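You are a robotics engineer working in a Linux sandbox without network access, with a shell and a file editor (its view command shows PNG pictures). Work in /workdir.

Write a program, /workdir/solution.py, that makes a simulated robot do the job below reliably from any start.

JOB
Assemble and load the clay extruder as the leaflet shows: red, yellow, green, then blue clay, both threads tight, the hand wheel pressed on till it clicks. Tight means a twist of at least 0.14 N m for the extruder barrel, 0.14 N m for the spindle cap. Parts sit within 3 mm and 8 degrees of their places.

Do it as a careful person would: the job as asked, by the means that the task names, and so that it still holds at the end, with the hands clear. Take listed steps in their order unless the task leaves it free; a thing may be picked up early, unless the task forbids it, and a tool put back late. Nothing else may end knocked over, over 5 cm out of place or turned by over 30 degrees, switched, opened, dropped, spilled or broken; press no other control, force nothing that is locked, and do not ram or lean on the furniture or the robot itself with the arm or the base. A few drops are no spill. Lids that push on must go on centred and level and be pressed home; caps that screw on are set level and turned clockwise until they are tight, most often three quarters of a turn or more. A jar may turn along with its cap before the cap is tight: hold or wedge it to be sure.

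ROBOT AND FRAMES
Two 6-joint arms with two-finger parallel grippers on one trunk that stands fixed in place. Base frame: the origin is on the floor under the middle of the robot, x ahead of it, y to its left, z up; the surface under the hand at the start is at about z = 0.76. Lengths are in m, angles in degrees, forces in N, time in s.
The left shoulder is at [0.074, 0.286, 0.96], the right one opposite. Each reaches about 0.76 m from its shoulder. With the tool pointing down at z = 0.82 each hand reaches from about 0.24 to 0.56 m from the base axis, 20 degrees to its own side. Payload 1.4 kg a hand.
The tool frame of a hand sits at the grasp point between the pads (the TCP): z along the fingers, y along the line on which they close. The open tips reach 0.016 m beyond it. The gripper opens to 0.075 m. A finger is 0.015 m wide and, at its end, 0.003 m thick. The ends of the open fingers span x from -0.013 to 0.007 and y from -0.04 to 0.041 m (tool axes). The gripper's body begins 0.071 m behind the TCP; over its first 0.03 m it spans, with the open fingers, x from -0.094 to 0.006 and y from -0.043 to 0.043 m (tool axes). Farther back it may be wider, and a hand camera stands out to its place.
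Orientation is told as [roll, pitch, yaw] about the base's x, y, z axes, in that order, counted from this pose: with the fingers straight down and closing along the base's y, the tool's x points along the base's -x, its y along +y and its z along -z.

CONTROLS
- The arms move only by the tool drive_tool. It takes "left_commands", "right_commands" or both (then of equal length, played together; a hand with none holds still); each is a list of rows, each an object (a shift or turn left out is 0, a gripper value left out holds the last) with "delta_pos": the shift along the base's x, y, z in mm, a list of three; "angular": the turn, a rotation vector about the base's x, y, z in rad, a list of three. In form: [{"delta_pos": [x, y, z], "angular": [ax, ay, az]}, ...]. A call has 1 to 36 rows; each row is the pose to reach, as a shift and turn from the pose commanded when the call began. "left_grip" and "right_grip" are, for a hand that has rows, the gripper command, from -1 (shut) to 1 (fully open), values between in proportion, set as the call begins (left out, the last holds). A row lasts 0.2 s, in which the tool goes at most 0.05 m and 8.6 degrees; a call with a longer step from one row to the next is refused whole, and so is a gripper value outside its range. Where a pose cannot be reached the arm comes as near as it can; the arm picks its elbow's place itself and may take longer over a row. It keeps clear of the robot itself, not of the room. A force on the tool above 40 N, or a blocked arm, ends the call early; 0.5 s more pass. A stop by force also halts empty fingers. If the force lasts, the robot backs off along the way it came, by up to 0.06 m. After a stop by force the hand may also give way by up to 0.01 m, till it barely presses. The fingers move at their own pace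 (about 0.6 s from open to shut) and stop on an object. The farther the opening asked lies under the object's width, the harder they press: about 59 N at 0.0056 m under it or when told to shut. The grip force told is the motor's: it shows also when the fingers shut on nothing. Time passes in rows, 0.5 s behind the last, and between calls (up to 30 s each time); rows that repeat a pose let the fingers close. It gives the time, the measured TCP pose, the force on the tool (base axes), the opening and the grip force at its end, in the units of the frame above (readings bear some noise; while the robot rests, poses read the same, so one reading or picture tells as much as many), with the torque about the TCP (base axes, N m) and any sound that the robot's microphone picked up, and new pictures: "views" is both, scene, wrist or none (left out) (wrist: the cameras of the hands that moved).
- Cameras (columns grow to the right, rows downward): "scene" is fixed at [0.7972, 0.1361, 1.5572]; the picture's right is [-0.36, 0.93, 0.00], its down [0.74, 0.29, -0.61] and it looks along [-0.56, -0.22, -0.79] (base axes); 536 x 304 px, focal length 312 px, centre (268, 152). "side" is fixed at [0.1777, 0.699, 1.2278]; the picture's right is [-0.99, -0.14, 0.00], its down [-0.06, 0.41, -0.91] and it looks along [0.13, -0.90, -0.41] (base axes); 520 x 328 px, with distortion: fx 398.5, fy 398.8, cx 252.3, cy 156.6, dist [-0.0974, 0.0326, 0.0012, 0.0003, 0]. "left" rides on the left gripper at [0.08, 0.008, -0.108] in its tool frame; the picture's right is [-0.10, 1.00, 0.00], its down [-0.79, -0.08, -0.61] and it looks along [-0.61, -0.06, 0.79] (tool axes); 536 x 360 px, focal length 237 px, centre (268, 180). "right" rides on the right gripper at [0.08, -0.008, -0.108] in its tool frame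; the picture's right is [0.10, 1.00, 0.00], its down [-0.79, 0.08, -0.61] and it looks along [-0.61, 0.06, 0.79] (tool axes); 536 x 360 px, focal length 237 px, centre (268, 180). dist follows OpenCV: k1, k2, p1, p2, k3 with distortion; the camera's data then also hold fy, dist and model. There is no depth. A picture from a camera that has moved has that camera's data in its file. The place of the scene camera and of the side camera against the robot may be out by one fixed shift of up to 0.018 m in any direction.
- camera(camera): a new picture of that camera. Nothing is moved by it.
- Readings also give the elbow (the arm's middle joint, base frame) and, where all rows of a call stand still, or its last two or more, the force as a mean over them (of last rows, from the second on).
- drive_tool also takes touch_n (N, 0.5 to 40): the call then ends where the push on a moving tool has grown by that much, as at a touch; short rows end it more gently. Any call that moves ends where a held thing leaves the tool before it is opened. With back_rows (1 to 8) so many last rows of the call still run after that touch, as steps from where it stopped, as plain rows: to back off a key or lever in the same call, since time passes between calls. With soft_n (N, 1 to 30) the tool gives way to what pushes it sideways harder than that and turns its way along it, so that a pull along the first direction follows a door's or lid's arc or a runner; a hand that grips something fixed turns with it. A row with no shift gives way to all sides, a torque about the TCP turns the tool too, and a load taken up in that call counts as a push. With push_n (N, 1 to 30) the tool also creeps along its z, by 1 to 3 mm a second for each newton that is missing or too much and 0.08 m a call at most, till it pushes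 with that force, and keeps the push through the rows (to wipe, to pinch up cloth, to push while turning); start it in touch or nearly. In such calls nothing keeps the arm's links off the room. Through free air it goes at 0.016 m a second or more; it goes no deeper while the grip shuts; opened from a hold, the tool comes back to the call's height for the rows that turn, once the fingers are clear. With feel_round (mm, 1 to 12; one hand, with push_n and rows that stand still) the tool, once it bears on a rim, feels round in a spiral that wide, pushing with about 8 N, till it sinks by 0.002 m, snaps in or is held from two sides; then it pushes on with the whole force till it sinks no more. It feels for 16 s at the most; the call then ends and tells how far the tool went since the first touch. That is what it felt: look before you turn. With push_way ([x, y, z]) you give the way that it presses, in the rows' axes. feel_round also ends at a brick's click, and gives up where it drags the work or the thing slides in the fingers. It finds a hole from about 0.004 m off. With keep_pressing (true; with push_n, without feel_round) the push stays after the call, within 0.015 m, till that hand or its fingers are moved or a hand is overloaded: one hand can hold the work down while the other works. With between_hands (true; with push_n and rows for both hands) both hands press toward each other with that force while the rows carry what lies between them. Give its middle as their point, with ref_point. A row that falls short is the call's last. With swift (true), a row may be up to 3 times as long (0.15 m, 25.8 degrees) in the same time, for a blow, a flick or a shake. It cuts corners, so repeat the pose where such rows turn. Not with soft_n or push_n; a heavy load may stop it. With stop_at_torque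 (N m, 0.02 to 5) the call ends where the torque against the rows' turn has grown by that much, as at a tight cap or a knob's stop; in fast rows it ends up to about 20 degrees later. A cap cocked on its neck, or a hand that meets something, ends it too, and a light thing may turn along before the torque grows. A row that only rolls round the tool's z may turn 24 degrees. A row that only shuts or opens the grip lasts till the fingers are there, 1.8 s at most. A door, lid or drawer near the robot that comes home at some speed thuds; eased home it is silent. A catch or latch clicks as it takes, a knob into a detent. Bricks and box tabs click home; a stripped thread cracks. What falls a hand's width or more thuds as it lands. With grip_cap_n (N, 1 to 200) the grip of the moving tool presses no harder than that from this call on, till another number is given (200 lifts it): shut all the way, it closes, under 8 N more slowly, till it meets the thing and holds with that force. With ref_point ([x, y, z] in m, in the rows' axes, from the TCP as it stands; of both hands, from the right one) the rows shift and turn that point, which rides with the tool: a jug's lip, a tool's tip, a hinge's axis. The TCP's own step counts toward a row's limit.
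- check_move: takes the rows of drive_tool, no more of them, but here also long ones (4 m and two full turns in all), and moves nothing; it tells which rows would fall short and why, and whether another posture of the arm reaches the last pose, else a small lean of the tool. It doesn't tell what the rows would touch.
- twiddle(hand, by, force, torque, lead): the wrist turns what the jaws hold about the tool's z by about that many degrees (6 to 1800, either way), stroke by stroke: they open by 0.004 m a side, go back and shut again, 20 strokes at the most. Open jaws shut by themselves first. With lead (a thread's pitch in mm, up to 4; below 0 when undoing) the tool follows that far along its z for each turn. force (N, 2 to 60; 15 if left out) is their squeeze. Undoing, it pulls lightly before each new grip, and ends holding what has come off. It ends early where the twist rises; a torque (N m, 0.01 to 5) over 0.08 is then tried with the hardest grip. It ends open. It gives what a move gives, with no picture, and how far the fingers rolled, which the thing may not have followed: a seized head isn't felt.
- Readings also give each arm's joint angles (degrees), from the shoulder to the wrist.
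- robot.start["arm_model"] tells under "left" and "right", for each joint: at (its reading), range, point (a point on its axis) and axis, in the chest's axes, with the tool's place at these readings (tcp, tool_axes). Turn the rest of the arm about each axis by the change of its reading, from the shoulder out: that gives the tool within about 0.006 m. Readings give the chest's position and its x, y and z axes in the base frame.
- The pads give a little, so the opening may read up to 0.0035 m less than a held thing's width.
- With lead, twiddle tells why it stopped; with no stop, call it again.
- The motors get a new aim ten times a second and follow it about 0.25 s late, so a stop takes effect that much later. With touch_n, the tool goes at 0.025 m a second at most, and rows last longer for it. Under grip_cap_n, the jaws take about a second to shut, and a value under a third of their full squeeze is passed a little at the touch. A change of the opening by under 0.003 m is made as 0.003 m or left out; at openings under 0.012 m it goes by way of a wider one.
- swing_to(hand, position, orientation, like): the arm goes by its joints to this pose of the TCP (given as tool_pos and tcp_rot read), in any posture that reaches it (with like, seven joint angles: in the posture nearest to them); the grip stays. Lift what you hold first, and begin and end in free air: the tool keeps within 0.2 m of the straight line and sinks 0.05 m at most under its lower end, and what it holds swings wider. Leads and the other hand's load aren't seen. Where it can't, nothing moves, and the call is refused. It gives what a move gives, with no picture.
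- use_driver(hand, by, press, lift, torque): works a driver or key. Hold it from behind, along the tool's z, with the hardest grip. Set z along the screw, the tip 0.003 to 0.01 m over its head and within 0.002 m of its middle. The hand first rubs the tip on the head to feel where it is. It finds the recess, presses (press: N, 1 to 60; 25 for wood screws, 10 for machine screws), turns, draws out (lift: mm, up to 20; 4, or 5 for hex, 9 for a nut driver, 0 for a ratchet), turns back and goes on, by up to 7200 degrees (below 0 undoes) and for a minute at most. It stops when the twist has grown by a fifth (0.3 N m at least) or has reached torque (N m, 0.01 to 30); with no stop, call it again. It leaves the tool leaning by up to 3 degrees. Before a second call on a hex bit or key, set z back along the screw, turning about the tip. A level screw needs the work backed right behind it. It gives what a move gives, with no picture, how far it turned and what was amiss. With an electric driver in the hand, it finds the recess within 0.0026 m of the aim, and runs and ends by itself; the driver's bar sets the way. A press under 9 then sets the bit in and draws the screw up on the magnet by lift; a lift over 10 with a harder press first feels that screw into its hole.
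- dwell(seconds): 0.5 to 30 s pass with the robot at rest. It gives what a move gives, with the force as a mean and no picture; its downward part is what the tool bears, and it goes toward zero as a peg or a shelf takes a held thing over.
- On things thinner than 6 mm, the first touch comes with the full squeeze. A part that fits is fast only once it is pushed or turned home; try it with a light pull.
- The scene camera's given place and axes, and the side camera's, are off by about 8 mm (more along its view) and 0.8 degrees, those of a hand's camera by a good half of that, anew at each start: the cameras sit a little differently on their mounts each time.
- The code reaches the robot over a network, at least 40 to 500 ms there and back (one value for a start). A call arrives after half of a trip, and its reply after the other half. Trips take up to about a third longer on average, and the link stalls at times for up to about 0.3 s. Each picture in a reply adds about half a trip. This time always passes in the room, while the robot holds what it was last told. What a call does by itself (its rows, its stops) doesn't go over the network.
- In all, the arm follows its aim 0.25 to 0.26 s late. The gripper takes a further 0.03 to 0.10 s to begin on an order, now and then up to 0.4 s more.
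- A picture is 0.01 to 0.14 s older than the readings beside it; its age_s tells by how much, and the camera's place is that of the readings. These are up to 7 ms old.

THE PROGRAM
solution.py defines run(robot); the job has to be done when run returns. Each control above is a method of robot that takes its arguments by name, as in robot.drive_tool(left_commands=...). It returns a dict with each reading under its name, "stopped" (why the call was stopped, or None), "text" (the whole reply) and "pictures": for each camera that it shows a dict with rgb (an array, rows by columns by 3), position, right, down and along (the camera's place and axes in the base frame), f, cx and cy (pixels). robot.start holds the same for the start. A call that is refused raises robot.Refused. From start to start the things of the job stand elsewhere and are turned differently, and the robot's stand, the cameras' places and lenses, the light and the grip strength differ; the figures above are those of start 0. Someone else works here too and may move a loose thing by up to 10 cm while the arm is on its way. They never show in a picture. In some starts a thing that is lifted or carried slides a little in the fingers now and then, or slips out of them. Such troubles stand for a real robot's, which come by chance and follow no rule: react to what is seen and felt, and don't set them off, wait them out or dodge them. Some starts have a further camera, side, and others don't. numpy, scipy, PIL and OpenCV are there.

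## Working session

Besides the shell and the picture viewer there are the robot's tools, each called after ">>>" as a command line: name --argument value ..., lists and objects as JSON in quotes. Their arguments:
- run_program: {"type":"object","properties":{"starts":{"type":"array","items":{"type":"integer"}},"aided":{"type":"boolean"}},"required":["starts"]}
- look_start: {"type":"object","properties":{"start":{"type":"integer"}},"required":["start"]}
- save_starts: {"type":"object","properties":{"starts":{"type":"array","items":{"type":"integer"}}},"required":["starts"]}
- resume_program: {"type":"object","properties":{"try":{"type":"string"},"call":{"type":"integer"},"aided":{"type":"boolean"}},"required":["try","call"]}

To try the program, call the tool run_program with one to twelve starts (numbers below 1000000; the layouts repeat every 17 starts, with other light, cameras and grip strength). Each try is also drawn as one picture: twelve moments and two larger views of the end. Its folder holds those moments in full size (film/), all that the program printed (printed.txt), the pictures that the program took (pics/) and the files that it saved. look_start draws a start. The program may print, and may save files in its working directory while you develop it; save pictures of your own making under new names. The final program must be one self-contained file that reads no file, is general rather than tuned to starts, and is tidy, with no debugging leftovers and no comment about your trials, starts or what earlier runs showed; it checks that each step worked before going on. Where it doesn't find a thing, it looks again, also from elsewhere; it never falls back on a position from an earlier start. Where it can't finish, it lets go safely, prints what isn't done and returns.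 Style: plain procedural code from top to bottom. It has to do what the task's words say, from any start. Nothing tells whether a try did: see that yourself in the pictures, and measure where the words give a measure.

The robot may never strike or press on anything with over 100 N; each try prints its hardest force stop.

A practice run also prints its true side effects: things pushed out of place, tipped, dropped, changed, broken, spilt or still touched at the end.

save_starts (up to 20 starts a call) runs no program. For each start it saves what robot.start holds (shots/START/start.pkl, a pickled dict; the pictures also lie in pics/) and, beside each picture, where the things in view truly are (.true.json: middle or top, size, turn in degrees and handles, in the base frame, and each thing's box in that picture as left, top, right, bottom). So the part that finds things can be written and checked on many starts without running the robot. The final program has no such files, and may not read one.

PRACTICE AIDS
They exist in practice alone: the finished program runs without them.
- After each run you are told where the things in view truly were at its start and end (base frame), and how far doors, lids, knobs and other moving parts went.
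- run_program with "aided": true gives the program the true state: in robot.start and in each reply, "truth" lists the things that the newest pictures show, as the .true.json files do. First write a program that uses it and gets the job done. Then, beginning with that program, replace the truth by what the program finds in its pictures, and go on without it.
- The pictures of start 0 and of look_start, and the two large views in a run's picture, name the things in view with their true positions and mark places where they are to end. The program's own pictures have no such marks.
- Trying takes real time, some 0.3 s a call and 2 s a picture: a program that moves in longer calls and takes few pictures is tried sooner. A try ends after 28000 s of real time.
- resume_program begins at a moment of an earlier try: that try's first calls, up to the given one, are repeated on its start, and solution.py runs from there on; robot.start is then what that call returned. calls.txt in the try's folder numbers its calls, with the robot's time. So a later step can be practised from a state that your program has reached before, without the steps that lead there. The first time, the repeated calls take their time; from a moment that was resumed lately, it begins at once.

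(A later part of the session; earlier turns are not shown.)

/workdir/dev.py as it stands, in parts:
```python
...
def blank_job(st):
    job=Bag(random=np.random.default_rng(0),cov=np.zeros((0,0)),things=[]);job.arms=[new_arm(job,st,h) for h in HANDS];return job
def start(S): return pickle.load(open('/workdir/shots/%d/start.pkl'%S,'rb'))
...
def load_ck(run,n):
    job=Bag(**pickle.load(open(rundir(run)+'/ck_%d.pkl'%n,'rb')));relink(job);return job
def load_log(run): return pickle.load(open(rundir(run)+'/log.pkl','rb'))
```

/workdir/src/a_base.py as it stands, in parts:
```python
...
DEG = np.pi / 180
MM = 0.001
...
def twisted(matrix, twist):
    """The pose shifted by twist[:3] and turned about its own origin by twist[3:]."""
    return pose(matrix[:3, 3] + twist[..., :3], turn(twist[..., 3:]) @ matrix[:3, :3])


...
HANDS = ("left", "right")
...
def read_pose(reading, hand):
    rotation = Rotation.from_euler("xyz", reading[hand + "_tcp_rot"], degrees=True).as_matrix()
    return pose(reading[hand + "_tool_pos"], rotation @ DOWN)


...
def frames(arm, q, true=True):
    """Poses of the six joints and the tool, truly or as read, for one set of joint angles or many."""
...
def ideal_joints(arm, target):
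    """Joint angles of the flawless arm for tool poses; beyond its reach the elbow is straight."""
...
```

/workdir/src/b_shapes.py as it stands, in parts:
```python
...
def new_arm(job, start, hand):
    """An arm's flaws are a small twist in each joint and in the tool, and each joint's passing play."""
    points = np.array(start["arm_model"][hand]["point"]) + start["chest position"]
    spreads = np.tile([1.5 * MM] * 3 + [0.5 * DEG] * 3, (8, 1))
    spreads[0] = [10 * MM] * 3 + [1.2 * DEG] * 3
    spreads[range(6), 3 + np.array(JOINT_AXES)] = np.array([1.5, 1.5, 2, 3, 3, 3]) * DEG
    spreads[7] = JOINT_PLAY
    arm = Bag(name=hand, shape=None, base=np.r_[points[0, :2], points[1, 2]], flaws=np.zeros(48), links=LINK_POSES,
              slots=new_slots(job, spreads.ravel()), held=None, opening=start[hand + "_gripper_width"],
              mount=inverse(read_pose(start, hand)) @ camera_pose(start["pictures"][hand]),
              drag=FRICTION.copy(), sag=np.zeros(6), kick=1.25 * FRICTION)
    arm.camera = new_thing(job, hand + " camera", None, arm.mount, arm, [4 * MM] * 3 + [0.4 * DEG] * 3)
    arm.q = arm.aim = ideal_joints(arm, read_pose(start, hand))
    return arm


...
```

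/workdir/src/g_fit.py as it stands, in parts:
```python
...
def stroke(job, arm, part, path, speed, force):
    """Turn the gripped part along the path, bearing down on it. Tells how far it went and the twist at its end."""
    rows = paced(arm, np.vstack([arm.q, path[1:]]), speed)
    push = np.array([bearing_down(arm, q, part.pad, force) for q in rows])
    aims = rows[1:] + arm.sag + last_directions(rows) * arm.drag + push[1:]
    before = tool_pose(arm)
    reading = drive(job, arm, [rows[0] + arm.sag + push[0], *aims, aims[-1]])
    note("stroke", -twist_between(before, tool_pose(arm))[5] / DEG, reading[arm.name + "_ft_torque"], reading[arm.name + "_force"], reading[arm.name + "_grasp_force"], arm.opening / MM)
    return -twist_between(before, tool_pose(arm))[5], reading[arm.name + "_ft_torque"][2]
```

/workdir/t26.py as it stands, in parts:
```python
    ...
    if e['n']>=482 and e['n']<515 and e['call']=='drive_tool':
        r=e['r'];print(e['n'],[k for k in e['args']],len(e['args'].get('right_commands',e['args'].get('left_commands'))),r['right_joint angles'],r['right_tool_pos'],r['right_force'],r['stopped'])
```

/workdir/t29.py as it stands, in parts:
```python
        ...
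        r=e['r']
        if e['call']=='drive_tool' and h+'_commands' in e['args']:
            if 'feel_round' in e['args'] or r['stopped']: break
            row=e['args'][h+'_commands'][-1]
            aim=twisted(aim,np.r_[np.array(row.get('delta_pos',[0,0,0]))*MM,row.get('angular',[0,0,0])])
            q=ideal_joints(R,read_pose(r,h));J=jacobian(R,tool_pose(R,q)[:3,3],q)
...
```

```bash
cd /workdir && cat > t31.py <<'E'
from dev import *
run,h,a,b=sys.argv[1],sys.argv[2],int(sys.argv[3]),int(sys.argv[4])
job=blank_job(start(10));arm=job.arms[HANDS.index(h)]
for e in load_log(run):
    r=e['r']
    if e['call']=='drive_tool' and a<=e['n']<=b and h+'_commands' in e['args']: print(e['n'],r['time_s'],{k:v for k,v in e['args'].items() if 'comm' not in k},len(e['args'][h+'_commands']),(ideal_joints(arm,read_pose(r,h))/DEG).round(1),r[h+'_tool_pos'],r[h+'_force'],r[h+'_ft_torque'],r[h+'_gripper_width'],r[h+'_grasp_force'],(r['stopped'] or '')[:40],r.get('sound',''))
E
python t31.py 026 left 550 580; python t31.py 027 right 600 640
```

```text
550 977.5 {'grip_cap_n': 200, 'left_grip': 1.0} 1 [-24.3  45.  -25.3 -30.8 -49.6 -78.1] [0.4661, 0.0086, 0.9081] [10.4, -2.5, 1.1] [-0.03, 0.16, -0.02] 0.0749 0.0  
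552 985.6 {} 35 [-47.1  52.  -42.6 -14.1  49.9  85.4] [0.4687, 0.0058, 0.9275] [-5.0, 9.6, -3.1] [-0.07, -0.04, -0.04] 0.0749 0.0  
553 987.2 {'grip_cap_n': 35, 'left_grip': -1.0} 4 [-47.   52.  -43.2 -14.   49.9  85.4] [0.4699, 0.005, 0.9299] [-1.8, 2.3, 0.3] [0.1, 0.03, -0.04] 0.0395 2.2  
554 993.3 {'stop_at_torque': 0.15} 27 [-24.1  48.2 -35.  -21.7 -49.8 -79.9] [0.4698, 0.0084, 0.9254] [-4.6, 0.1, 1.3] [0.27, 0.54, 0.1] 0.0388 31.6  
555 994.3 {} 1 [-24.1  45.9 -30.8 -25.9 -49.9 -78.3] [0.4692, 0.0077, 0.9256] [11.2, -2.3, 6.7] [0.34, 0.62, -0.06] 0.0388 32.2  
556 996.1 {'grip_cap_n': 200, 'left_grip': 1.0} 1 [-24.1  45.7 -25.7 -29.8 -49.9 -78. ] [0.464, 0.0102, 0.9042] [10.6, -3.2, -0.7] [-0.09, 0.12, -0.03] 0.0749 0.2  
558 1004.2 {} 35 [-47.1  52.3 -43.5 -13.7  49.8  85.4] [0.4693, 0.005, 0.9284] [-5.1, 7.1, -1.9] [-0.04, -0.09, -0.05] 0.0749 0.1  
559 1006.0 {'grip_cap_n': 35, 'left_grip': -1.0} 4 [-47.   52.3 -44.2 -13.1  49.8  85.5] [0.4698, 0.0047, 0.9316] [-0.1, 2.1, 1.7] [-0.13, 0.0, -0.12] 0.0391 29.9  
560 1012.4 {'stop_at_torque': 0.15} 28 [-24.2  48.3 -35.6 -21.1 -50.  -80. ] [0.4691, 0.0073, 0.9272] [-2.4, 0.5, 0.6] [0.14, 0.5, 0.02] 0.0391 32.6  
561 1013.4 {} 1 [-24.2  45.9 -31.1 -25.6 -50.1 -78.3] [0.4689, 0.0069, 0.9272] [9.9, -1.9, 7.1] [0.28, 0.52, -0.07] 0.0391 33.2  
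562 1015.2 {'grip_cap_n': 200, 'left_grip': 1.0} 1 [-24.1  45.7 -26.6 -29.4 -50.1 -77.9] [0.4655, 0.0088, 0.9088] [8.9, -3.1, 0.2] [-0.04, 0.15, 0.0] 0.0749 0.0  
564 1023.3 {} 35 [-47.   53.1 -44.3 -13.2  49.9  85.6] [0.4702, 0.0049, 0.9255] [-2.5, 3.5, -0.5] [0.03, -0.03, 0.02] 0.0749 0.2  
565 1024.9 {'grip_cap_n': 35, 'left_grip': -1.0} 4 [-47.   53.1 -44.5 -12.9  49.9  85.7] [0.47, 0.005, 0.9273] [-2.8, 3.6, 0.7] [0.0, -0.02, -0.05] 0.0395 2.6  
566 1032.5 {'stop_at_torque': 0.15} 32 [-41.8  22.7  12.1 -82.   25.1  23.1] [0.4695, 0.0073, 0.9264] [-2.5, -1.2, -0.1] [-0.12, -0.03, 0.3] 0.0391 30.0  
568 1039.0 {'stop_at_torque': 0.15} 26 [-30.1  23.   12.8 -85.2 -22.4 -19.5] [0.4737, 0.0024, 0.925] [2.6, -4.0, -0.5] [-0.13, 0.14, 0.32] 0.0376 31.7  
570 1046.5 {'stop_at_torque': 0.15} 32 [-25.2  48.9 -34.8 -22.8 -50.7 -81.1] [0.4661, -0.0034, 0.9205] [-4.7, -3.2, 0.4] [0.13, -0.07, 0.38] 0.0372 29.3  
572 1047.8 {} 1 [-25.5  46.3 -29.8 -27.8 -50.9 -80.3] [0.4649, -0.0057, 0.9203] [9.5, -2.4, 5.2] [0.29, 0.23, -0.08] 0.0372 30.3  
573 1048.8 {'grip_cap_n': 200, 'left_grip': 1.0} 1 [-25.6  45.9 -24.5 -32.3 -50.7 -80.3] [0.4603, -0.0041, 0.8995] [11.7, -1.9, -0.3] [-0.01, 0.11, -0.08] 0.0749 0.0  
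575 1051.3 {} 7 [-25.6  39.3 -19.2 -38.  -50.6 -80.2] [0.4638, -0.0059, 0.9317] [7.5, -0.5, 0.5] [-0.02, 0.1, -0.06] 0.0749 0.1  
601 1090.5 {} 18 [ 34.8  26.2 -23.6 -42.7   2.3   3.4] [0.4725, -0.0083, 1.0332] [0.4, -0.3, -0.4] [0.0, 0.04, -0.04] 0.0422 55.2  
605 1097.8 {} 6 [ 34.8  28.8 -24.1 -42.4   2.3   3.5] [0.475, -0.0067, 1.0139] [-2.6, -1.2, -0.7] [0.04, 0.07, -0.07] 0.0422 54.6  
606 1099.2 {} 2 [ 34.8  28.6 -23.7 -42.6   2.5   3.5] [0.4744, -0.0062, 1.0137] [-0.4, 0.0, 0.2] [-0.03, 0.05, -0.04] 0.0422 55.1  
607 1100.3 {} 2 [ 34.8  28.6 -23.7 -42.6   2.4   3.5] [0.4745, -0.0064, 1.0137] [1.9, 1.8, 1.5] [-0.03, 0.06, -0.01] 0.0422 54.8  
608 1101.5 {} 2 [ 34.9  28.6 -23.6 -42.7   2.3   3.5] [0.4741, -0.006, 1.0136] [2.2, 1.8, 2.0] [-0.01, 0.04, -0.04] 0.0422 54.7  
609 1102.7 {} 2 [ 35.   28.5 -23.4 -42.6   2.    3.4] [0.4735, -0.0069, 1.0128] [4.3, 2.9, 2.5] [-0.02, 0.07, -0.01] 0.0422 55.0  
610 1103.9 {} 2 [ 34.9  28.5 -22.7 -43.1   1.9   3.5] [0.4737, -0.0077, 1.0094] [5.2, 3.9, 1.7] [-0.03, 0.06, -0.02] 0.0422 54.9  
611 1105.2 {} 2 [ 34.9  28.4 -21.6 -44.2   2.    3.4] [0.4741, -0.0075, 1.005] [2.3, 1.7, 0.5] [0.01, 0.06, -0.08] 0.0422 54.4  
612 1106.3 {} 2 [ 34.9  28.4 -21.5 -44.7   2.1   3.4] [0.4754, -0.0065, 1.0052] [2.3, 3.1, 1.0] [0.05, 0.02, -0.06] 0.0422 54.8  
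615 1108.5 {} 2 [ 34.8  28.5 -21.4 -44.6   2.7   3.4] [0.4742, -0.0059, 1.0039] [2.1, 1.2, 0.8] [0.01, 0.05, 0.0] 0.0422 54.6  
616 1109.7 {} 2 [ 34.8  28.5 -21.4 -44.6   2.6   3.5] [0.4742, -0.0059, 1.0038] [0.8, 1.4, 0.4] [-0.02, 0.06, 0.0] 0.0422 55.0  
617 1111.1 {} 2 [ 34.9  28.5 -21.2 -44.7   2.3   3.4] [0.474, -0.0063, 1.0033] [5.5, 3.3, 1.8] [-0.02, 0.02, 0.01] 0.0422 54.6  
618 1112.2 {} 2 [ 35.   28.4 -21.2 -44.7   2.1   3.4] [0.4739, -0.0063, 1.0033] [3.1, 2.9, 0.9] [0.01, 0.05, -0.02] 0.0422 54.6  
619 1113.4 {} 2 [ 35.   28.4 -21.  -44.9   1.9   3.4] [0.474, -0.0062, 1.0024] [4.5, 3.9, 3.7] [-0.02, 0.12, 0.03] 0.0422 55.2  
620 1114.6 {} 2 [ 35.   28.5 -21.1 -44.9   1.9   3.4] [0.4743, -0.0063, 1.0024] [1.1, 0.6, 1.6] [-0.05, 0.07, -0.02] 0.0422 54.3  
621 1115.7 {} 2 [ 35.   28.4 -21.  -44.9   1.8   3.4] [0.4745, -0.0068, 1.0024] [-2.1, -1.9, -1.0] [-0.06, 0.02, -0.05] 0.0422 54.9  
624 1117.9 {} 2 [ 34.9  28.5 -21.2 -44.8   2.5   3.5] [0.4739, -0.0057, 1.0026] [-1.8, -1.3, -2.0] [-0.05, 0.06, -0.02] 0.0422 54.8  
625 1119.1 {} 2 [ 34.9  28.5 -21.1 -44.8   2.2   3.5] [0.4746, -0.0066, 1.0024] [-0.1, 0.6, -0.3] [-0.01, 0.05, -0.02] 0.0422 54.6  
628 1121.4 {} 2 [ 34.9  28.3 -20.8 -45.2   2.7   3.5] [0.4738, -0.0047, 1.0028] [4.8, 2.5, 3.6] [-0.04, 0.13, -0.02] 0.0422 55.1  
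629 1122.6 {} 2 [ 35.   28.3 -20.7 -45.3   2.    3.4] [0.4741, -0.0056, 1.0022] [3.9, 3.4, 2.9] [-0.04, 0.11, 0.01] 0.0422 54.9  
630 1123.7 {} 2 [ 35.1  28.3 -20.6 -45.3   1.8   3.4] [0.4742, -0.0058, 1.0021] [3.8, 2.1, 2.6] [0.0, 0.14, 0.02] 0.0422 54.1  
631 1124.9 {} 2 [ 35.1  28.3 -20.7 -45.3   1.8   3.4] [0.4743, -0.0057, 1.0021] [1.8, 1.1, 1.2] [-0.05, 0.14, 0.02] 0.0422 54.4  
632 1126.1 {} 2 [ 35.   28.5 -20.9 -45.2   1.8   3.4] [0.475, -0.0059, 1.0022] [1.2, 1.1, 1.6] [-0.04, 0.09, -0.03] 0.0422 55.5  
635 1128.3 {} 2 [ 34.9  28.4 -20.8 -45.4   2.5   3.5] [0.4744, -0.005, 1.0021] [0.8, 1.6, 1.9] [0.0, 0.09, -0.06] 0.0422 54.9  
636 1129.4 {} 2 [ 35.   28.4 -20.7 -45.4   2.3   3.5] [0.4743, -0.005, 1.0021] [2.5, 2.3, 1.0] [-0.02, 0.04, -0.02] 0.0422 54.3  
637 1130.6 {} 2 [ 34.9  28.3 -20.6 -45.4   2.2   3.5] [0.4743, -0.0059, 1.0018] [3.5, 2.3, 2.2] [-0.04, 0.07, -0.03] 0.0422 54.8  
```

```bash
cd /workdir && cat > t32.py <<'E'
from dev import *
run,src,n,hand,a,b=sys.argv[1],sys.argv[2],int(sys.argv[3]),sys.argv[4],int(sys.argv[5]),int(sys.argv[6])
job=load_ck(src,n);R=job.arms[HANDS.index(hand)];h=hand
aim=frames(R,R.aim,False)[6];print('sag',R.sag/DEG,'drag',R.drag/DEG,R.kick/DEG)
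for e in load_log(run):
    r=e['r']
    if e['n']>n and e['call']=='drive_tool' and h+'_commands' in e['args']:
        tw=lambda row:twisted(aim,np.r_[np.array(row.get('delta_pos',[0,0,0]))*MM,row.get('angular',[0,0,0])])
        rows=e['args'][h+'_commands'];first=ideal_joints(R,tw(rows[0]));aim=tw(rows[-1])
        q=ideal_joints(R,read_pose(r,h))
        if a<=e['n']<=b: print(e['n'],len(rows),'first',((first-q)/DEG).round(1),'aim-q',((ideal_joints(R,aim)-q)/DEG).round(1),'q',(q/DEG).round(1),r[h+'_joint angles'],r[h+'_force'],(r['stopped'] or '')[:20])
        if r['stopped']: aim=read_pose(r,h)
E
python t32.py 027 027 599 right 600 620; python t32.py 025 025 518 left 518 546;  python t32.py 026 025 518 left 518 546
```

```text
sag [-0.0723  0.776  -1.0206  0.1494  0.2216 -0.084 ] drag [0.5239 1.27   1.0295 1.3724 1.1307 0.9641] [0.5    2.25   0.9476 1.3122 1.6878 1.3125]
601 18 first [-22.8 -30.3  76.  -38.7 -15.9 -17.8] aim-q [-0.1  0.6 -0.8 -0.1  0.3  0.6] q [ 34.8  26.2 -23.6 -42.7   2.3   3.4] [34.8, 26.2, 0.0, 66.4, 47.3, 87.7, -3.4] [0.4, -0.3, -0.4] 
605 6 first [-0.2  0.2 -0.5 -0.3  0.4  0.2] aim-q [-0.2  0.8 -0.5 -0.3  0.4  0.2] q [ 34.8  28.8 -24.1 -42.4   2.3   3.5] [34.8, 28.7, 0.0, 66.1, 47.5, 87.8, -3.5] [-2.6, -1.2, -0.7] 
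606 2 first [-0.1  0.9 -1.3  2.1  2.   0.3] aim-q [-0.1  0.9 -1.3  0.5  0.2  0.3] q [ 34.8  28.6 -23.7 -42.6   2.5   3.5] [34.8, 28.6, 0.0, 66.2, 47.5, 87.5, -3.5] [-0.4, 0.0, 0.2] 
607 2 first [-0.1  0.7 -1.   2.2 -1.5  0.3] aim-q [-0.1  0.7 -1.   0.2  0.2  0.3] q [ 34.8  28.6 -23.7 -42.6   2.4   3.5] [34.8, 28.6, 0.0, 66.2, 47.5, 87.6, -3.5] [1.9, 1.8, 1.5] 
608 2 first [-0.2  0.8 -1.   2.5 -1.4  0.2] aim-q [-0.2  0.8 -1.   0.3  0.3  0.2] q [ 34.9  28.6 -23.6 -42.7   2.3   3.5] [34.9, 28.6, 0.0, 66.3, 47.4, 87.7, -3.5] [2.2, 1.8, 2.0] 
609 2 first [-0.1  0.8 -1.2  2.6 -1.6  0.3] aim-q [-0.1  0.8 -1.2  0.1  0.3  0.3] q [ 35.   28.5 -23.4 -42.6   2.    3.4] [35.0, 28.5, 0.0, 66.5, 47.4, 88.0, -3.4] [4.3, 2.9, 2.5] 
610 2 first [-0.1  0.7 -1.6 -2.1 -1.4  0.2] aim-q [-0.1  0.7 -1.6  0.4  0.4  0.2] q [ 34.9  28.5 -22.7 -43.1   1.9   3.5] [34.9, 28.5, 0.0, 67.4, 46.8, 88.2, -3.5] [5.2, 3.9, 1.7] 
611 2 first [-0.   0.7 -2.  -1.4  1.9  0.3] aim-q [-0.   0.7 -2.   0.8  0.2  0.3] q [ 34.9  28.4 -21.6 -44.2   2.    3.4] [34.9, 28.5, 0.0, 68.3, 45.9, 88.0, -3.5] [2.3, 1.7, 0.5] 
612 2 first [-0.1  0.7 -1.  -1.3  2.   0.3] aim-q [-0.1  0.7 -1.   0.4  0.4  0.3] q [ 34.9  28.4 -21.5 -44.7   2.1   3.4] [34.8, 28.5, 0.0, 68.5, 45.3, 87.9, -3.5] [2.3, 3.1, 1.0] 
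615 2 first [-0.1  0.7 -0.9  1.4  1.7  0.3] aim-q [-0.1  0.7 -0.9  0.1 -0.1  0.3] q [ 34.8  28.5 -21.4 -44.6   2.7   3.4] [34.8, 28.5, 0.0, 68.7, 45.3, 87.3, -3.4] [2.1, 1.2, 0.8] 
616 2 first [-0.2  0.7 -1.   1.4 -1.4  0.2] aim-q [-0.2  0.7 -1.   0.2  0.1  0.2] q [ 34.8  28.5 -21.4 -44.6   2.6   3.5] [34.8, 28.5, 0.0, 68.7, 45.3, 87.5, -3.4] [0.8, 1.4, 0.4] 
617 2 first [-0.2  0.8 -1.1  1.5 -1.6  0.3] aim-q [-0.2  0.8 -1.1  0.1  0.2  0.3] q [ 34.9  28.5 -21.2 -44.7   2.3   3.4] [34.9, 28.4, 0.0, 68.9, 45.2, 87.6, -3.4] [5.5, 3.3, 1.8] 
618 2 first [-0.2  0.8 -1.   0.1 -1.6  0.2] aim-q [-0.2  0.8 -1.   0.1  0.2  0.2] q [ 35.   28.4 -21.2 -44.7   2.1   3.4] [35.0, 28.4, 0.0, 68.9, 45.2, 87.9, -3.4] [3.1, 2.9, 0.9] 
619 2 first [-0.2  0.7 -1.2  0.3 -1.6  0.3] aim-q [-0.2  0.7 -1.2  0.3  0.2  0.3] q [ 35.   28.4 -21.  -44.9   1.9   3.4] [35.0, 28.4, 0.0, 69.2, 45.0, 88.1, -3.4] [4.5, 3.9, 3.7] 
620 2 first [-0.1  0.7 -0.9  0.  -1.9  0.2] aim-q [-0.1  0.7 -0.9  0.  -0.   0.2] q [ 35.   28.5 -21.1 -44.9   1.9   3.4] [35.0, 28.4, 0.0, 69.0, 45.1, 88.1, -3.4] [1.1, 0.6, 1.6] 
sag [ 0.0273 -0.1113 -0.4147  0.252   0.2826  0.0212] drag [0.6691 1.2431 0.9572 1.6281 1.3855 1.0439] [0.5    2.25   1.5    1.7731 2.0777 1.3125]
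519 17 first [  9.7 -31.7  59.2 -71.2 -43.5 -79.2] aim-q [ 0.1  0.2  0.2 -0.1 -0.2 -0. ] q [-47.2  52.5 -45.7 -12.   50.4  85.5] [47.2, 52.5, 0.0, 44.4, 78.0, 140.4, 85.5] [-1.8, 1.4, 0.3] 
520 5 first [ 0.1  0.1 -0.2  0.1  0.  -0. ] aim-q [ 0.1  0.1 -0.2  0.1  0.  -0. ] q [-47.2  52.4 -45.6 -12.1  50.4  85.5] [47.2, 52.5, 0.0, 44.2, 78.0, 140.4, 85.5] [-5.2, 6.3, -2.8] 
521 36 first [-22.7  12.6 -23.2  25.1  95.6 150.8] aim-q [ 0.6  2.  -0.6  2.4  0.2 -1.3] q [-24.4  40.9 -22.  -36.9 -47.  -65.3] [24.4, 40.9, 0.0, 67.9, 53.1, 43.0, -65.3] [-9.0, 0.4, 0.5] 
522 8 first [  0.4  -7.5  17.1 -16.3   1.7  12.6] aim-q [ 0.  -0.2 -0.4  0.1 -0.2 -0.4] q [-24.1  52.6 -43.7 -13.5 -49.2 -83.2] [24.1, 52.6, 0.0, 46.3, 76.4, 40.8, -83.2] [-10.7, 2.6, -4.3] 
523 1 first [ 0.1  0.  -0.1  0.1  0.  -0. ] aim-q [ 0.1  0.  -0.1  0.1  0.  -0. ] q [-24.1  52.6 -43.7 -13.6 -49.2 -83.2] [24.1, 52.6, 0.0, 46.3, 76.4, 40.8, -83.1] [-9.2, 2.0, 0.9] 
524 2 first [ 0.2  0.1 -0.2  0.2  0.  -0.1] aim-q [ 0.2  0.1 -0.2  0.2  0.  -0.1] q [-24.1  52.6 -43.7 -13.7 -49.2 -83.1] [24.1, 52.6, 0.0, 46.3, 76.4, 40.8, -83.1] [-5.2, 1.5, -1.3] 
526 30 first [  22.9   -4.4    7.7   -7.5  -99.  -165.1] aim-q [ 0.  -0.6  1.8 -0.9  0.1 -0.2] q [-47.   53.5 -46.7 -11.6  49.8  85.6] [47.0, 53.4, 0.0, 43.5, 78.2, 139.8, 85.5] [2.7, -2.9, 2.6] 
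527 5 first [ 0.   0.1  0.6 -0.3  0.  -0.1] aim-q [ 0.   0.1  0.6 -0.3  0.  -0.1] q [-47.   53.4 -46.7 -11.7  49.8  85.5] [46.9, 53.4, 0.0, 43.4, 78.2, 139.8, 85.5] [-2.2, 2.8, -0.4] 
528 36 first [-22.5  14.4 -24.6  26.7  95.7 149.8] aim-q [ 0.6  2.7 -0.3  3.   0.8 -2.1] q [-24.4  40.1 -20.8 -38.6 -47.6 -64.3] [24.4, 40.1, 0.0, 69.2, 51.4, 42.4, -64.3] [-9.0, 1.0, 1.8] 
529 8 first [  0.5  -7.7  19.  -17.7   2.5  13. ] aim-q [ 0.1 -0.3  1.1 -1.   0.6 -0.1] q [-24.2  52.7 -44.3 -13.2 -50.  -83.5] [24.2, 52.8, 0.0, 45.6, 76.9, 40.0, -83.5] [1.6, 0.0, -0.2] 
530 1 first [ 0.1  0.   0.7 -0.5  0.  -0.1] aim-q [ 0.1  0.   0.7 -0.5  0.  -0.1] q [-24.2  52.8 -44.4 -13.1 -50.  -83.5] [24.2, 52.8, 0.0, 45.7, 76.9, 40.0, -83.5] [3.0, 0.0, 1.4] 
531 2 first [ 0.  -0.1  0.8 -0.6  0.  -0. ] aim-q [ 0.  -0.1  0.8 -0.6  0.  -0. ] q [-24.2  52.9 -44.5 -12.9 -50.  -83.6] [24.2, 52.8, 0.0, 45.7, 76.9, 39.9, -83.6] [-3.4, 0.5, -0.6] 
533 30 first [  23.6   -3.9    5.9   -6.3  -98.2 -165.6] aim-q [ 0.1 -0.7  1.4 -0.8 -0.   0. ] q [-47.1  53.5 -45.3 -12.3  49.9  85.3] [47.1, 53.4, 0.0, 44.8, 77.6, 139.9, 85.3] [-0.7, 0.3, 0.7] 
534 5 first [ 0.1 -0.1  0.9 -0.7 -0.  -0.2] aim-q [ 0.1 -0.1  0.9 -0.7 -0.  -0.2] q [-47.1  53.6 -45.6 -12.1  49.9  85.5] [47.1, 53.4, 0.0, 44.8, 77.5, 139.9, 85.4] [1.6, -3.9, 1.5] 
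535 36 first [-22.3  12.9 -25.2  27.4  93.  150.7] aim-q [ 0.9  1.1 -1.8  4.1 -1.9 -1.2] q [-24.7  41.8 -19.2 -39.8 -44.9 -65.2] [24.7, 41.8, 0.0, 70.8, 50.2, 45.1, -65.2] [-8.8, 0.2, 0.8] 
536 8 first [  0.7  -9.1  17.1 -16.1  -0.5  13.4] aim-q [ 0.4 -1.7 -0.7  0.5 -2.5  0.3] q [-24.4  54.1 -42.2 -14.9 -47.1 -83.9] [24.4, 54.1, 0.0, 47.8, 75.1, 42.9, -83.9] [-7.7, 1.4, -3.2] 
537 1 first [ 0.  -0.1  0.6 -0.4  0.   0.2] aim-q [ 0.  -0.1  0.6 -0.4  0.   0.2] q [-24.4  54.2 -42.2 -14.9 -47.1 -84.1] [24.4, 54.2, 0.0, 47.8, 75.0, 43.0, -84.0] [-0.5, -0.9, -0.5] 
538 2 first [ 0.1  0.   0.6 -0.4  0.  -0. ] aim-q [ 0.1  0.   0.6 -0.4  0.  -0. ] q [-24.4  54.2 -42.2 -14.9 -47.1 -84.1] [24.4, 54.2, 0.0, 47.9, 74.9, 43.0, -84.0] [-1.9, -0.5, 0.6] 
540 30 first [  23.6   -4.     7.6   -7.9  -99.6 -165. ] aim-q [ 0.1 -0.5  1.  -0.5 -0.1 -0.1] q [-47.1  53.2 -44.7 -12.9  49.9  85.5] [47.0, 53.2, 0.0, 45.3, 77.1, 139.8, 85.5] [1.0, -2.5, 1.5] 
541 5 first [ 0.1 -0.2  0.8 -0.4 -0.  -0.1] aim-q [ 0.1 -0.2  0.8 -0.4 -0.  -0.1] q [-47.1  53.2 -44.7 -12.9  49.9  85.5] [47.1, 53.2, 0.0, 45.3, 77.1, 139.8, 85.5] [-0.6, -0.1, 0.1] 
542 36 first [-22.4  12.6 -23.6  26.1  93.7 150.3] aim-q [ 0.9  1.1 -1.   3.4 -1.2 -1.6] q [-24.7  41.4 -19.7 -39.4 -45.6 -64.9] [24.7, 41.4, 0.0, 70.2, 50.8, 44.4, -65.0] [-9.1, 0.3, -0.2] 
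543 8 first [  0.6  -8.8  17.4 -16.4   0.4  13.1] aim-q [ 0.3 -1.4 -0.3  0.2 -1.5  0.1] q [-24.3  53.5 -42.2 -14.9 -48.  -83.6] [24.3, 53.6, 0.0, 47.7, 75.2, 42.0, -83.7] [-8.9, 2.0, -2.9] 
544 1 first [ 0.1 -0.2  0.6 -0.2 -0.1 -0.1] aim-q [ 0.1 -0.2  0.6 -0.2 -0.1 -0.1] q [-24.4  53.5 -42.  -15.1 -47.9 -83.6] [24.4, 53.6, 0.0, 47.8, 75.1, 42.1, -83.7] [-3.1, 0.1, 0.8] 
545 2 first [ 0.1 -0.4  1.2 -0.8 -0.   0.2] aim-q [ 0.1 -0.4  1.2 -0.8 -0.   0.2] q [-24.4  53.7 -42.4 -14.8 -47.9 -83.8] [24.4, 53.6, 0.0, 47.8, 75.1, 42.1, -83.7] [2.3, -0.5, 0.3] 
sag [ 0.0273 -0.1113 -0.4147  0.252   0.2826  0.0212] drag [0.6691 1.2431 0.9572 1.6281 1.3855 1.0439] [0.5    2.25   1.5    1.7731 2.0777 1.3125]
521 19 first [  9.4 -31.3  58.6 -70.8 -42.6 -78.5] aim-q [ 0.   0.5 -0.4  0.2 -0.1 -0. ] q [-47.1  52.2 -45.2 -12.3  50.3  85.5] [47.1, 52.2, 0.0, 44.9, 77.6, 140.3, 85.4] [-0.8, 0.7, 0.1] 
522 4 first [ 0.   0.3 -0.5  0.5  0.1  0.1] aim-q [ 0.   0.3 -0.5  0.5  0.1  0.1] q [-47.1  52.1 -45.  -12.5  50.2  85.4] [47.1, 52.2, 0.0, 44.8, 77.6, 140.3, 85.5] [-4.2, 5.4, 0.5] 
523 28 first [-21.6  20.8 -36.6  43.2  91.6 133. ] aim-q [  1.3  20.1 -36.2  41.9  -6.4 -35.9] q [-25.4  32.5  -8.2 -55.3 -43.1 -47.6] [25.4, 32.4, 0.0, 81.9, 34.7, 46.9, -47.7] [5.7, -0.5, 3.1] stopped in row 22 (l
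524 9 first [ -1.3 -15.   30.2 -33.8   7.6  29.6] aim-q [ 0.1  3.8 -6.1  6.4 -0.2 -6.3] q [-24.2  48.5 -37.7 -20.  -49.3 -77.3] [24.2, 48.5, 0.0, 52.4, 69.9, 40.7, -77.2] [0.4, -0.3, 2.2] 
525 1 first [ 0.1  2.4 -4.5  4.9 -0.  -3.8] aim-q [ 0.1  2.4 -4.5  4.9 -0.  -3.8] q [-24.3  46.  -33.  -25.  -49.2 -73.5] [24.3, 46.1, 0.0, 56.8, 65.1, 40.8, -73.5] [9.8, -1.7, 4.7] 
526 1 first [ 0.1  0.7 -4.4  4.6 -0.5 -4.1] aim-q [ 0.1  0.7 -4.4  4.6 -0.5 -4.1] q [-24.3  45.2 -28.5 -29.6 -48.7 -69.4] [24.3, 45.3, 0.0, 61.5, 60.4, 41.3, -69.3] [11.0, -2.5, 1.3] 
528 34 first [  21.5  -16.6   31.5  -31.9  -95.4 -155.5] aim-q [-0.5 -4.7 10.1 -8.2  0.9 -4.5] q [-46.6  57.3 -54.6  -4.5  49.   90. ] [46.6, 57.5, 0.0, 35.0, 85.8, 139.0, 90.1] [-6.7, 7.6, -2.2] 
529 4 first [-0.4 -1.4  2.5 -1.9  0.5 -1.6] aim-q [-0.4 -1.4  2.5 -1.9  0.5 -1.6] q [-46.5  57.7 -55.7  -3.6  49.1  90.9] [46.5, 57.5, 0.0, 34.5, 86.2, 139.0, 90.8] [-5.5, 6.1, -2.2] 
530 30 first [-22.5   9.6 -17.6  16.1  97.8 170.1] aim-q [-0.   3.5 -6.6  6.2  0.8 -4.4] q [-24.3  48.1 -36.2 -20.7 -49.9 -79.9] [24.3, 48.0, 0.0, 53.9, 69.2, 40.1, -79.9] [0.8, -0.8, 0.8] 
531 1 first [-0.1  1.1 -2.6  2.7  0.4 -2.4] aim-q [-0.1  1.1 -2.6  2.7  0.4 -2.4] q [-24.3  46.1 -32.7 -24.2 -49.9 -78.4] [24.3, 46.1, 0.0, 57.4, 65.7, 40.1, -78.3] [10.4, -2.3, 4.7] 
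532 1 first [-0.2 -0.4 -4.6  3.   0.4 -1.7] aim-q [-0.2 -0.4 -4.6  3.   0.4 -1.7] q [-24.3  45.7 -27.3 -28.  -49.9 -77.5] [24.3, 45.8, 0.0, 62.6, 62.1, 40.1, -77.5] [11.5, -2.9, 0.4] 
534 35 first [  21.7  -12.    21.7  -23.1  -96.3 -158.1] aim-q [-0.3 -1.6  2.7 -2.8  0.5 -2.4] q [-47.   53.4 -46.2 -10.8  49.8  87.1] [47.0, 53.3, 0.0, 44.1, 79.0, 139.8, 87.1] [0.5, 1.7, 0.1] 
535 4 first [-0.3 -1.   1.4 -1.   0.6 -2.1] aim-q [-0.3 -1.   1.4 -1.   0.6 -2.1] q [-47.   53.1 -45.8 -11.4  49.8  87.7] [47.0, 53.3, 0.0, 44.1, 78.7, 139.8, 87.8] [0.1, -0.2, 0.8] 
536 28 first [-23.1   5.4  -9.1   9.7  98.1 165.6] aim-q [-0.1  3.6 -7.5  7.   0.4 -5.7] q [-24.2  47.5 -34.3 -22.5 -49.6 -79.3] [24.2, 47.6, 0.0, 55.7, 67.6, 40.4, -79.4] [-8.4, 0.3, -0.5] 
537 1 first [-0.1  1.3 -3.   3.2  0.4 -3.5] aim-q [-0.1  1.3 -3.   3.2  0.4 -3.5] q [-24.3  45.1 -29.6 -27.2 -49.7 -77.4] [24.3, 45.1, 0.0, 60.3, 62.8, 40.4, -77.4] [11.5, -2.5, 5.9] 
538 1 first [-0.2 -0.5 -3.1  2.5  0.1 -1.8] aim-q [-0.2 -0.5 -3.1  2.5  0.1 -1.8] q [-24.3  44.5 -25.  -31.1 -49.3 -77.1] [24.3, 44.5, 0.0, 65.0, 58.8, 40.6, -77.1] [10.6, -2.0, 0.4] 
540 35 first [  21.7  -11.7   19.8  -22.7  -96.2 -157.9] aim-q [-0.4 -1.1  1.8 -2.1  0.4 -2.3] q [-47.   52.6 -44.4 -12.4  49.9  86.3] [47.0, 52.7, 0.0, 45.5, 77.6, 139.9, 86.3] [-4.1, 6.7, -2.4] 
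541 4 first [-0.3 -1.3  2.3 -2.1  0.4 -2.3] aim-q [-0.3 -1.3  2.3 -2.1  0.4 -2.3] q [-47.   52.8 -44.9 -12.3  49.9  86.7] [47.0, 52.7, 0.0, 45.3, 77.5, 139.9, 86.5] [-2.4, 3.6, -1.0] 
542 28 first [-23.2   5.   -8.1   8.3  98.3 164.1] aim-q [-0.2  3.6 -7.2  6.2  0.5 -6.2] q [-24.2  47.6 -34.4 -22.2 -49.7 -79.3] [24.2, 47.6, 0.0, 55.7, 67.7, 40.2, -79.3] [-6.2, 0.3, 0.0] 
543 1 first [-0.2  1.3 -2.7  2.4  0.6 -3.5] aim-q [-0.2  1.3 -2.7  2.4  0.6 -3.5] q [-24.2  45.3 -30.1 -26.4 -49.9 -77.8] [24.2, 45.2, 0.0, 60.0, 63.5, 40.1, -77.8] [11.7, -3.3, 5.6] 
544 1 first [-0.3 -0.2 -3.5  2.8  0.2 -2.3] aim-q [-0.3 -0.2 -3.5  2.8  0.2 -2.3] q [-24.2  44.4 -24.9 -31.  -49.8 -77.5] [24.2, 44.4, 0.0, 65.1, 58.9, 40.2, -77.4] [10.2, -2.3, 0.7] 
546 35 first [  21.6  -11.8   20.   -22.6  -96.4 -158.1] aim-q [-0.4 -1.3  2.1 -2.3  0.4 -2.2] q [-46.9  52.8 -44.4 -12.8  49.9  85.7] [47.0, 52.8, 0.0, 45.6, 77.3, 139.9, 85.8] [1.1, -1.1, 1.0] 
```

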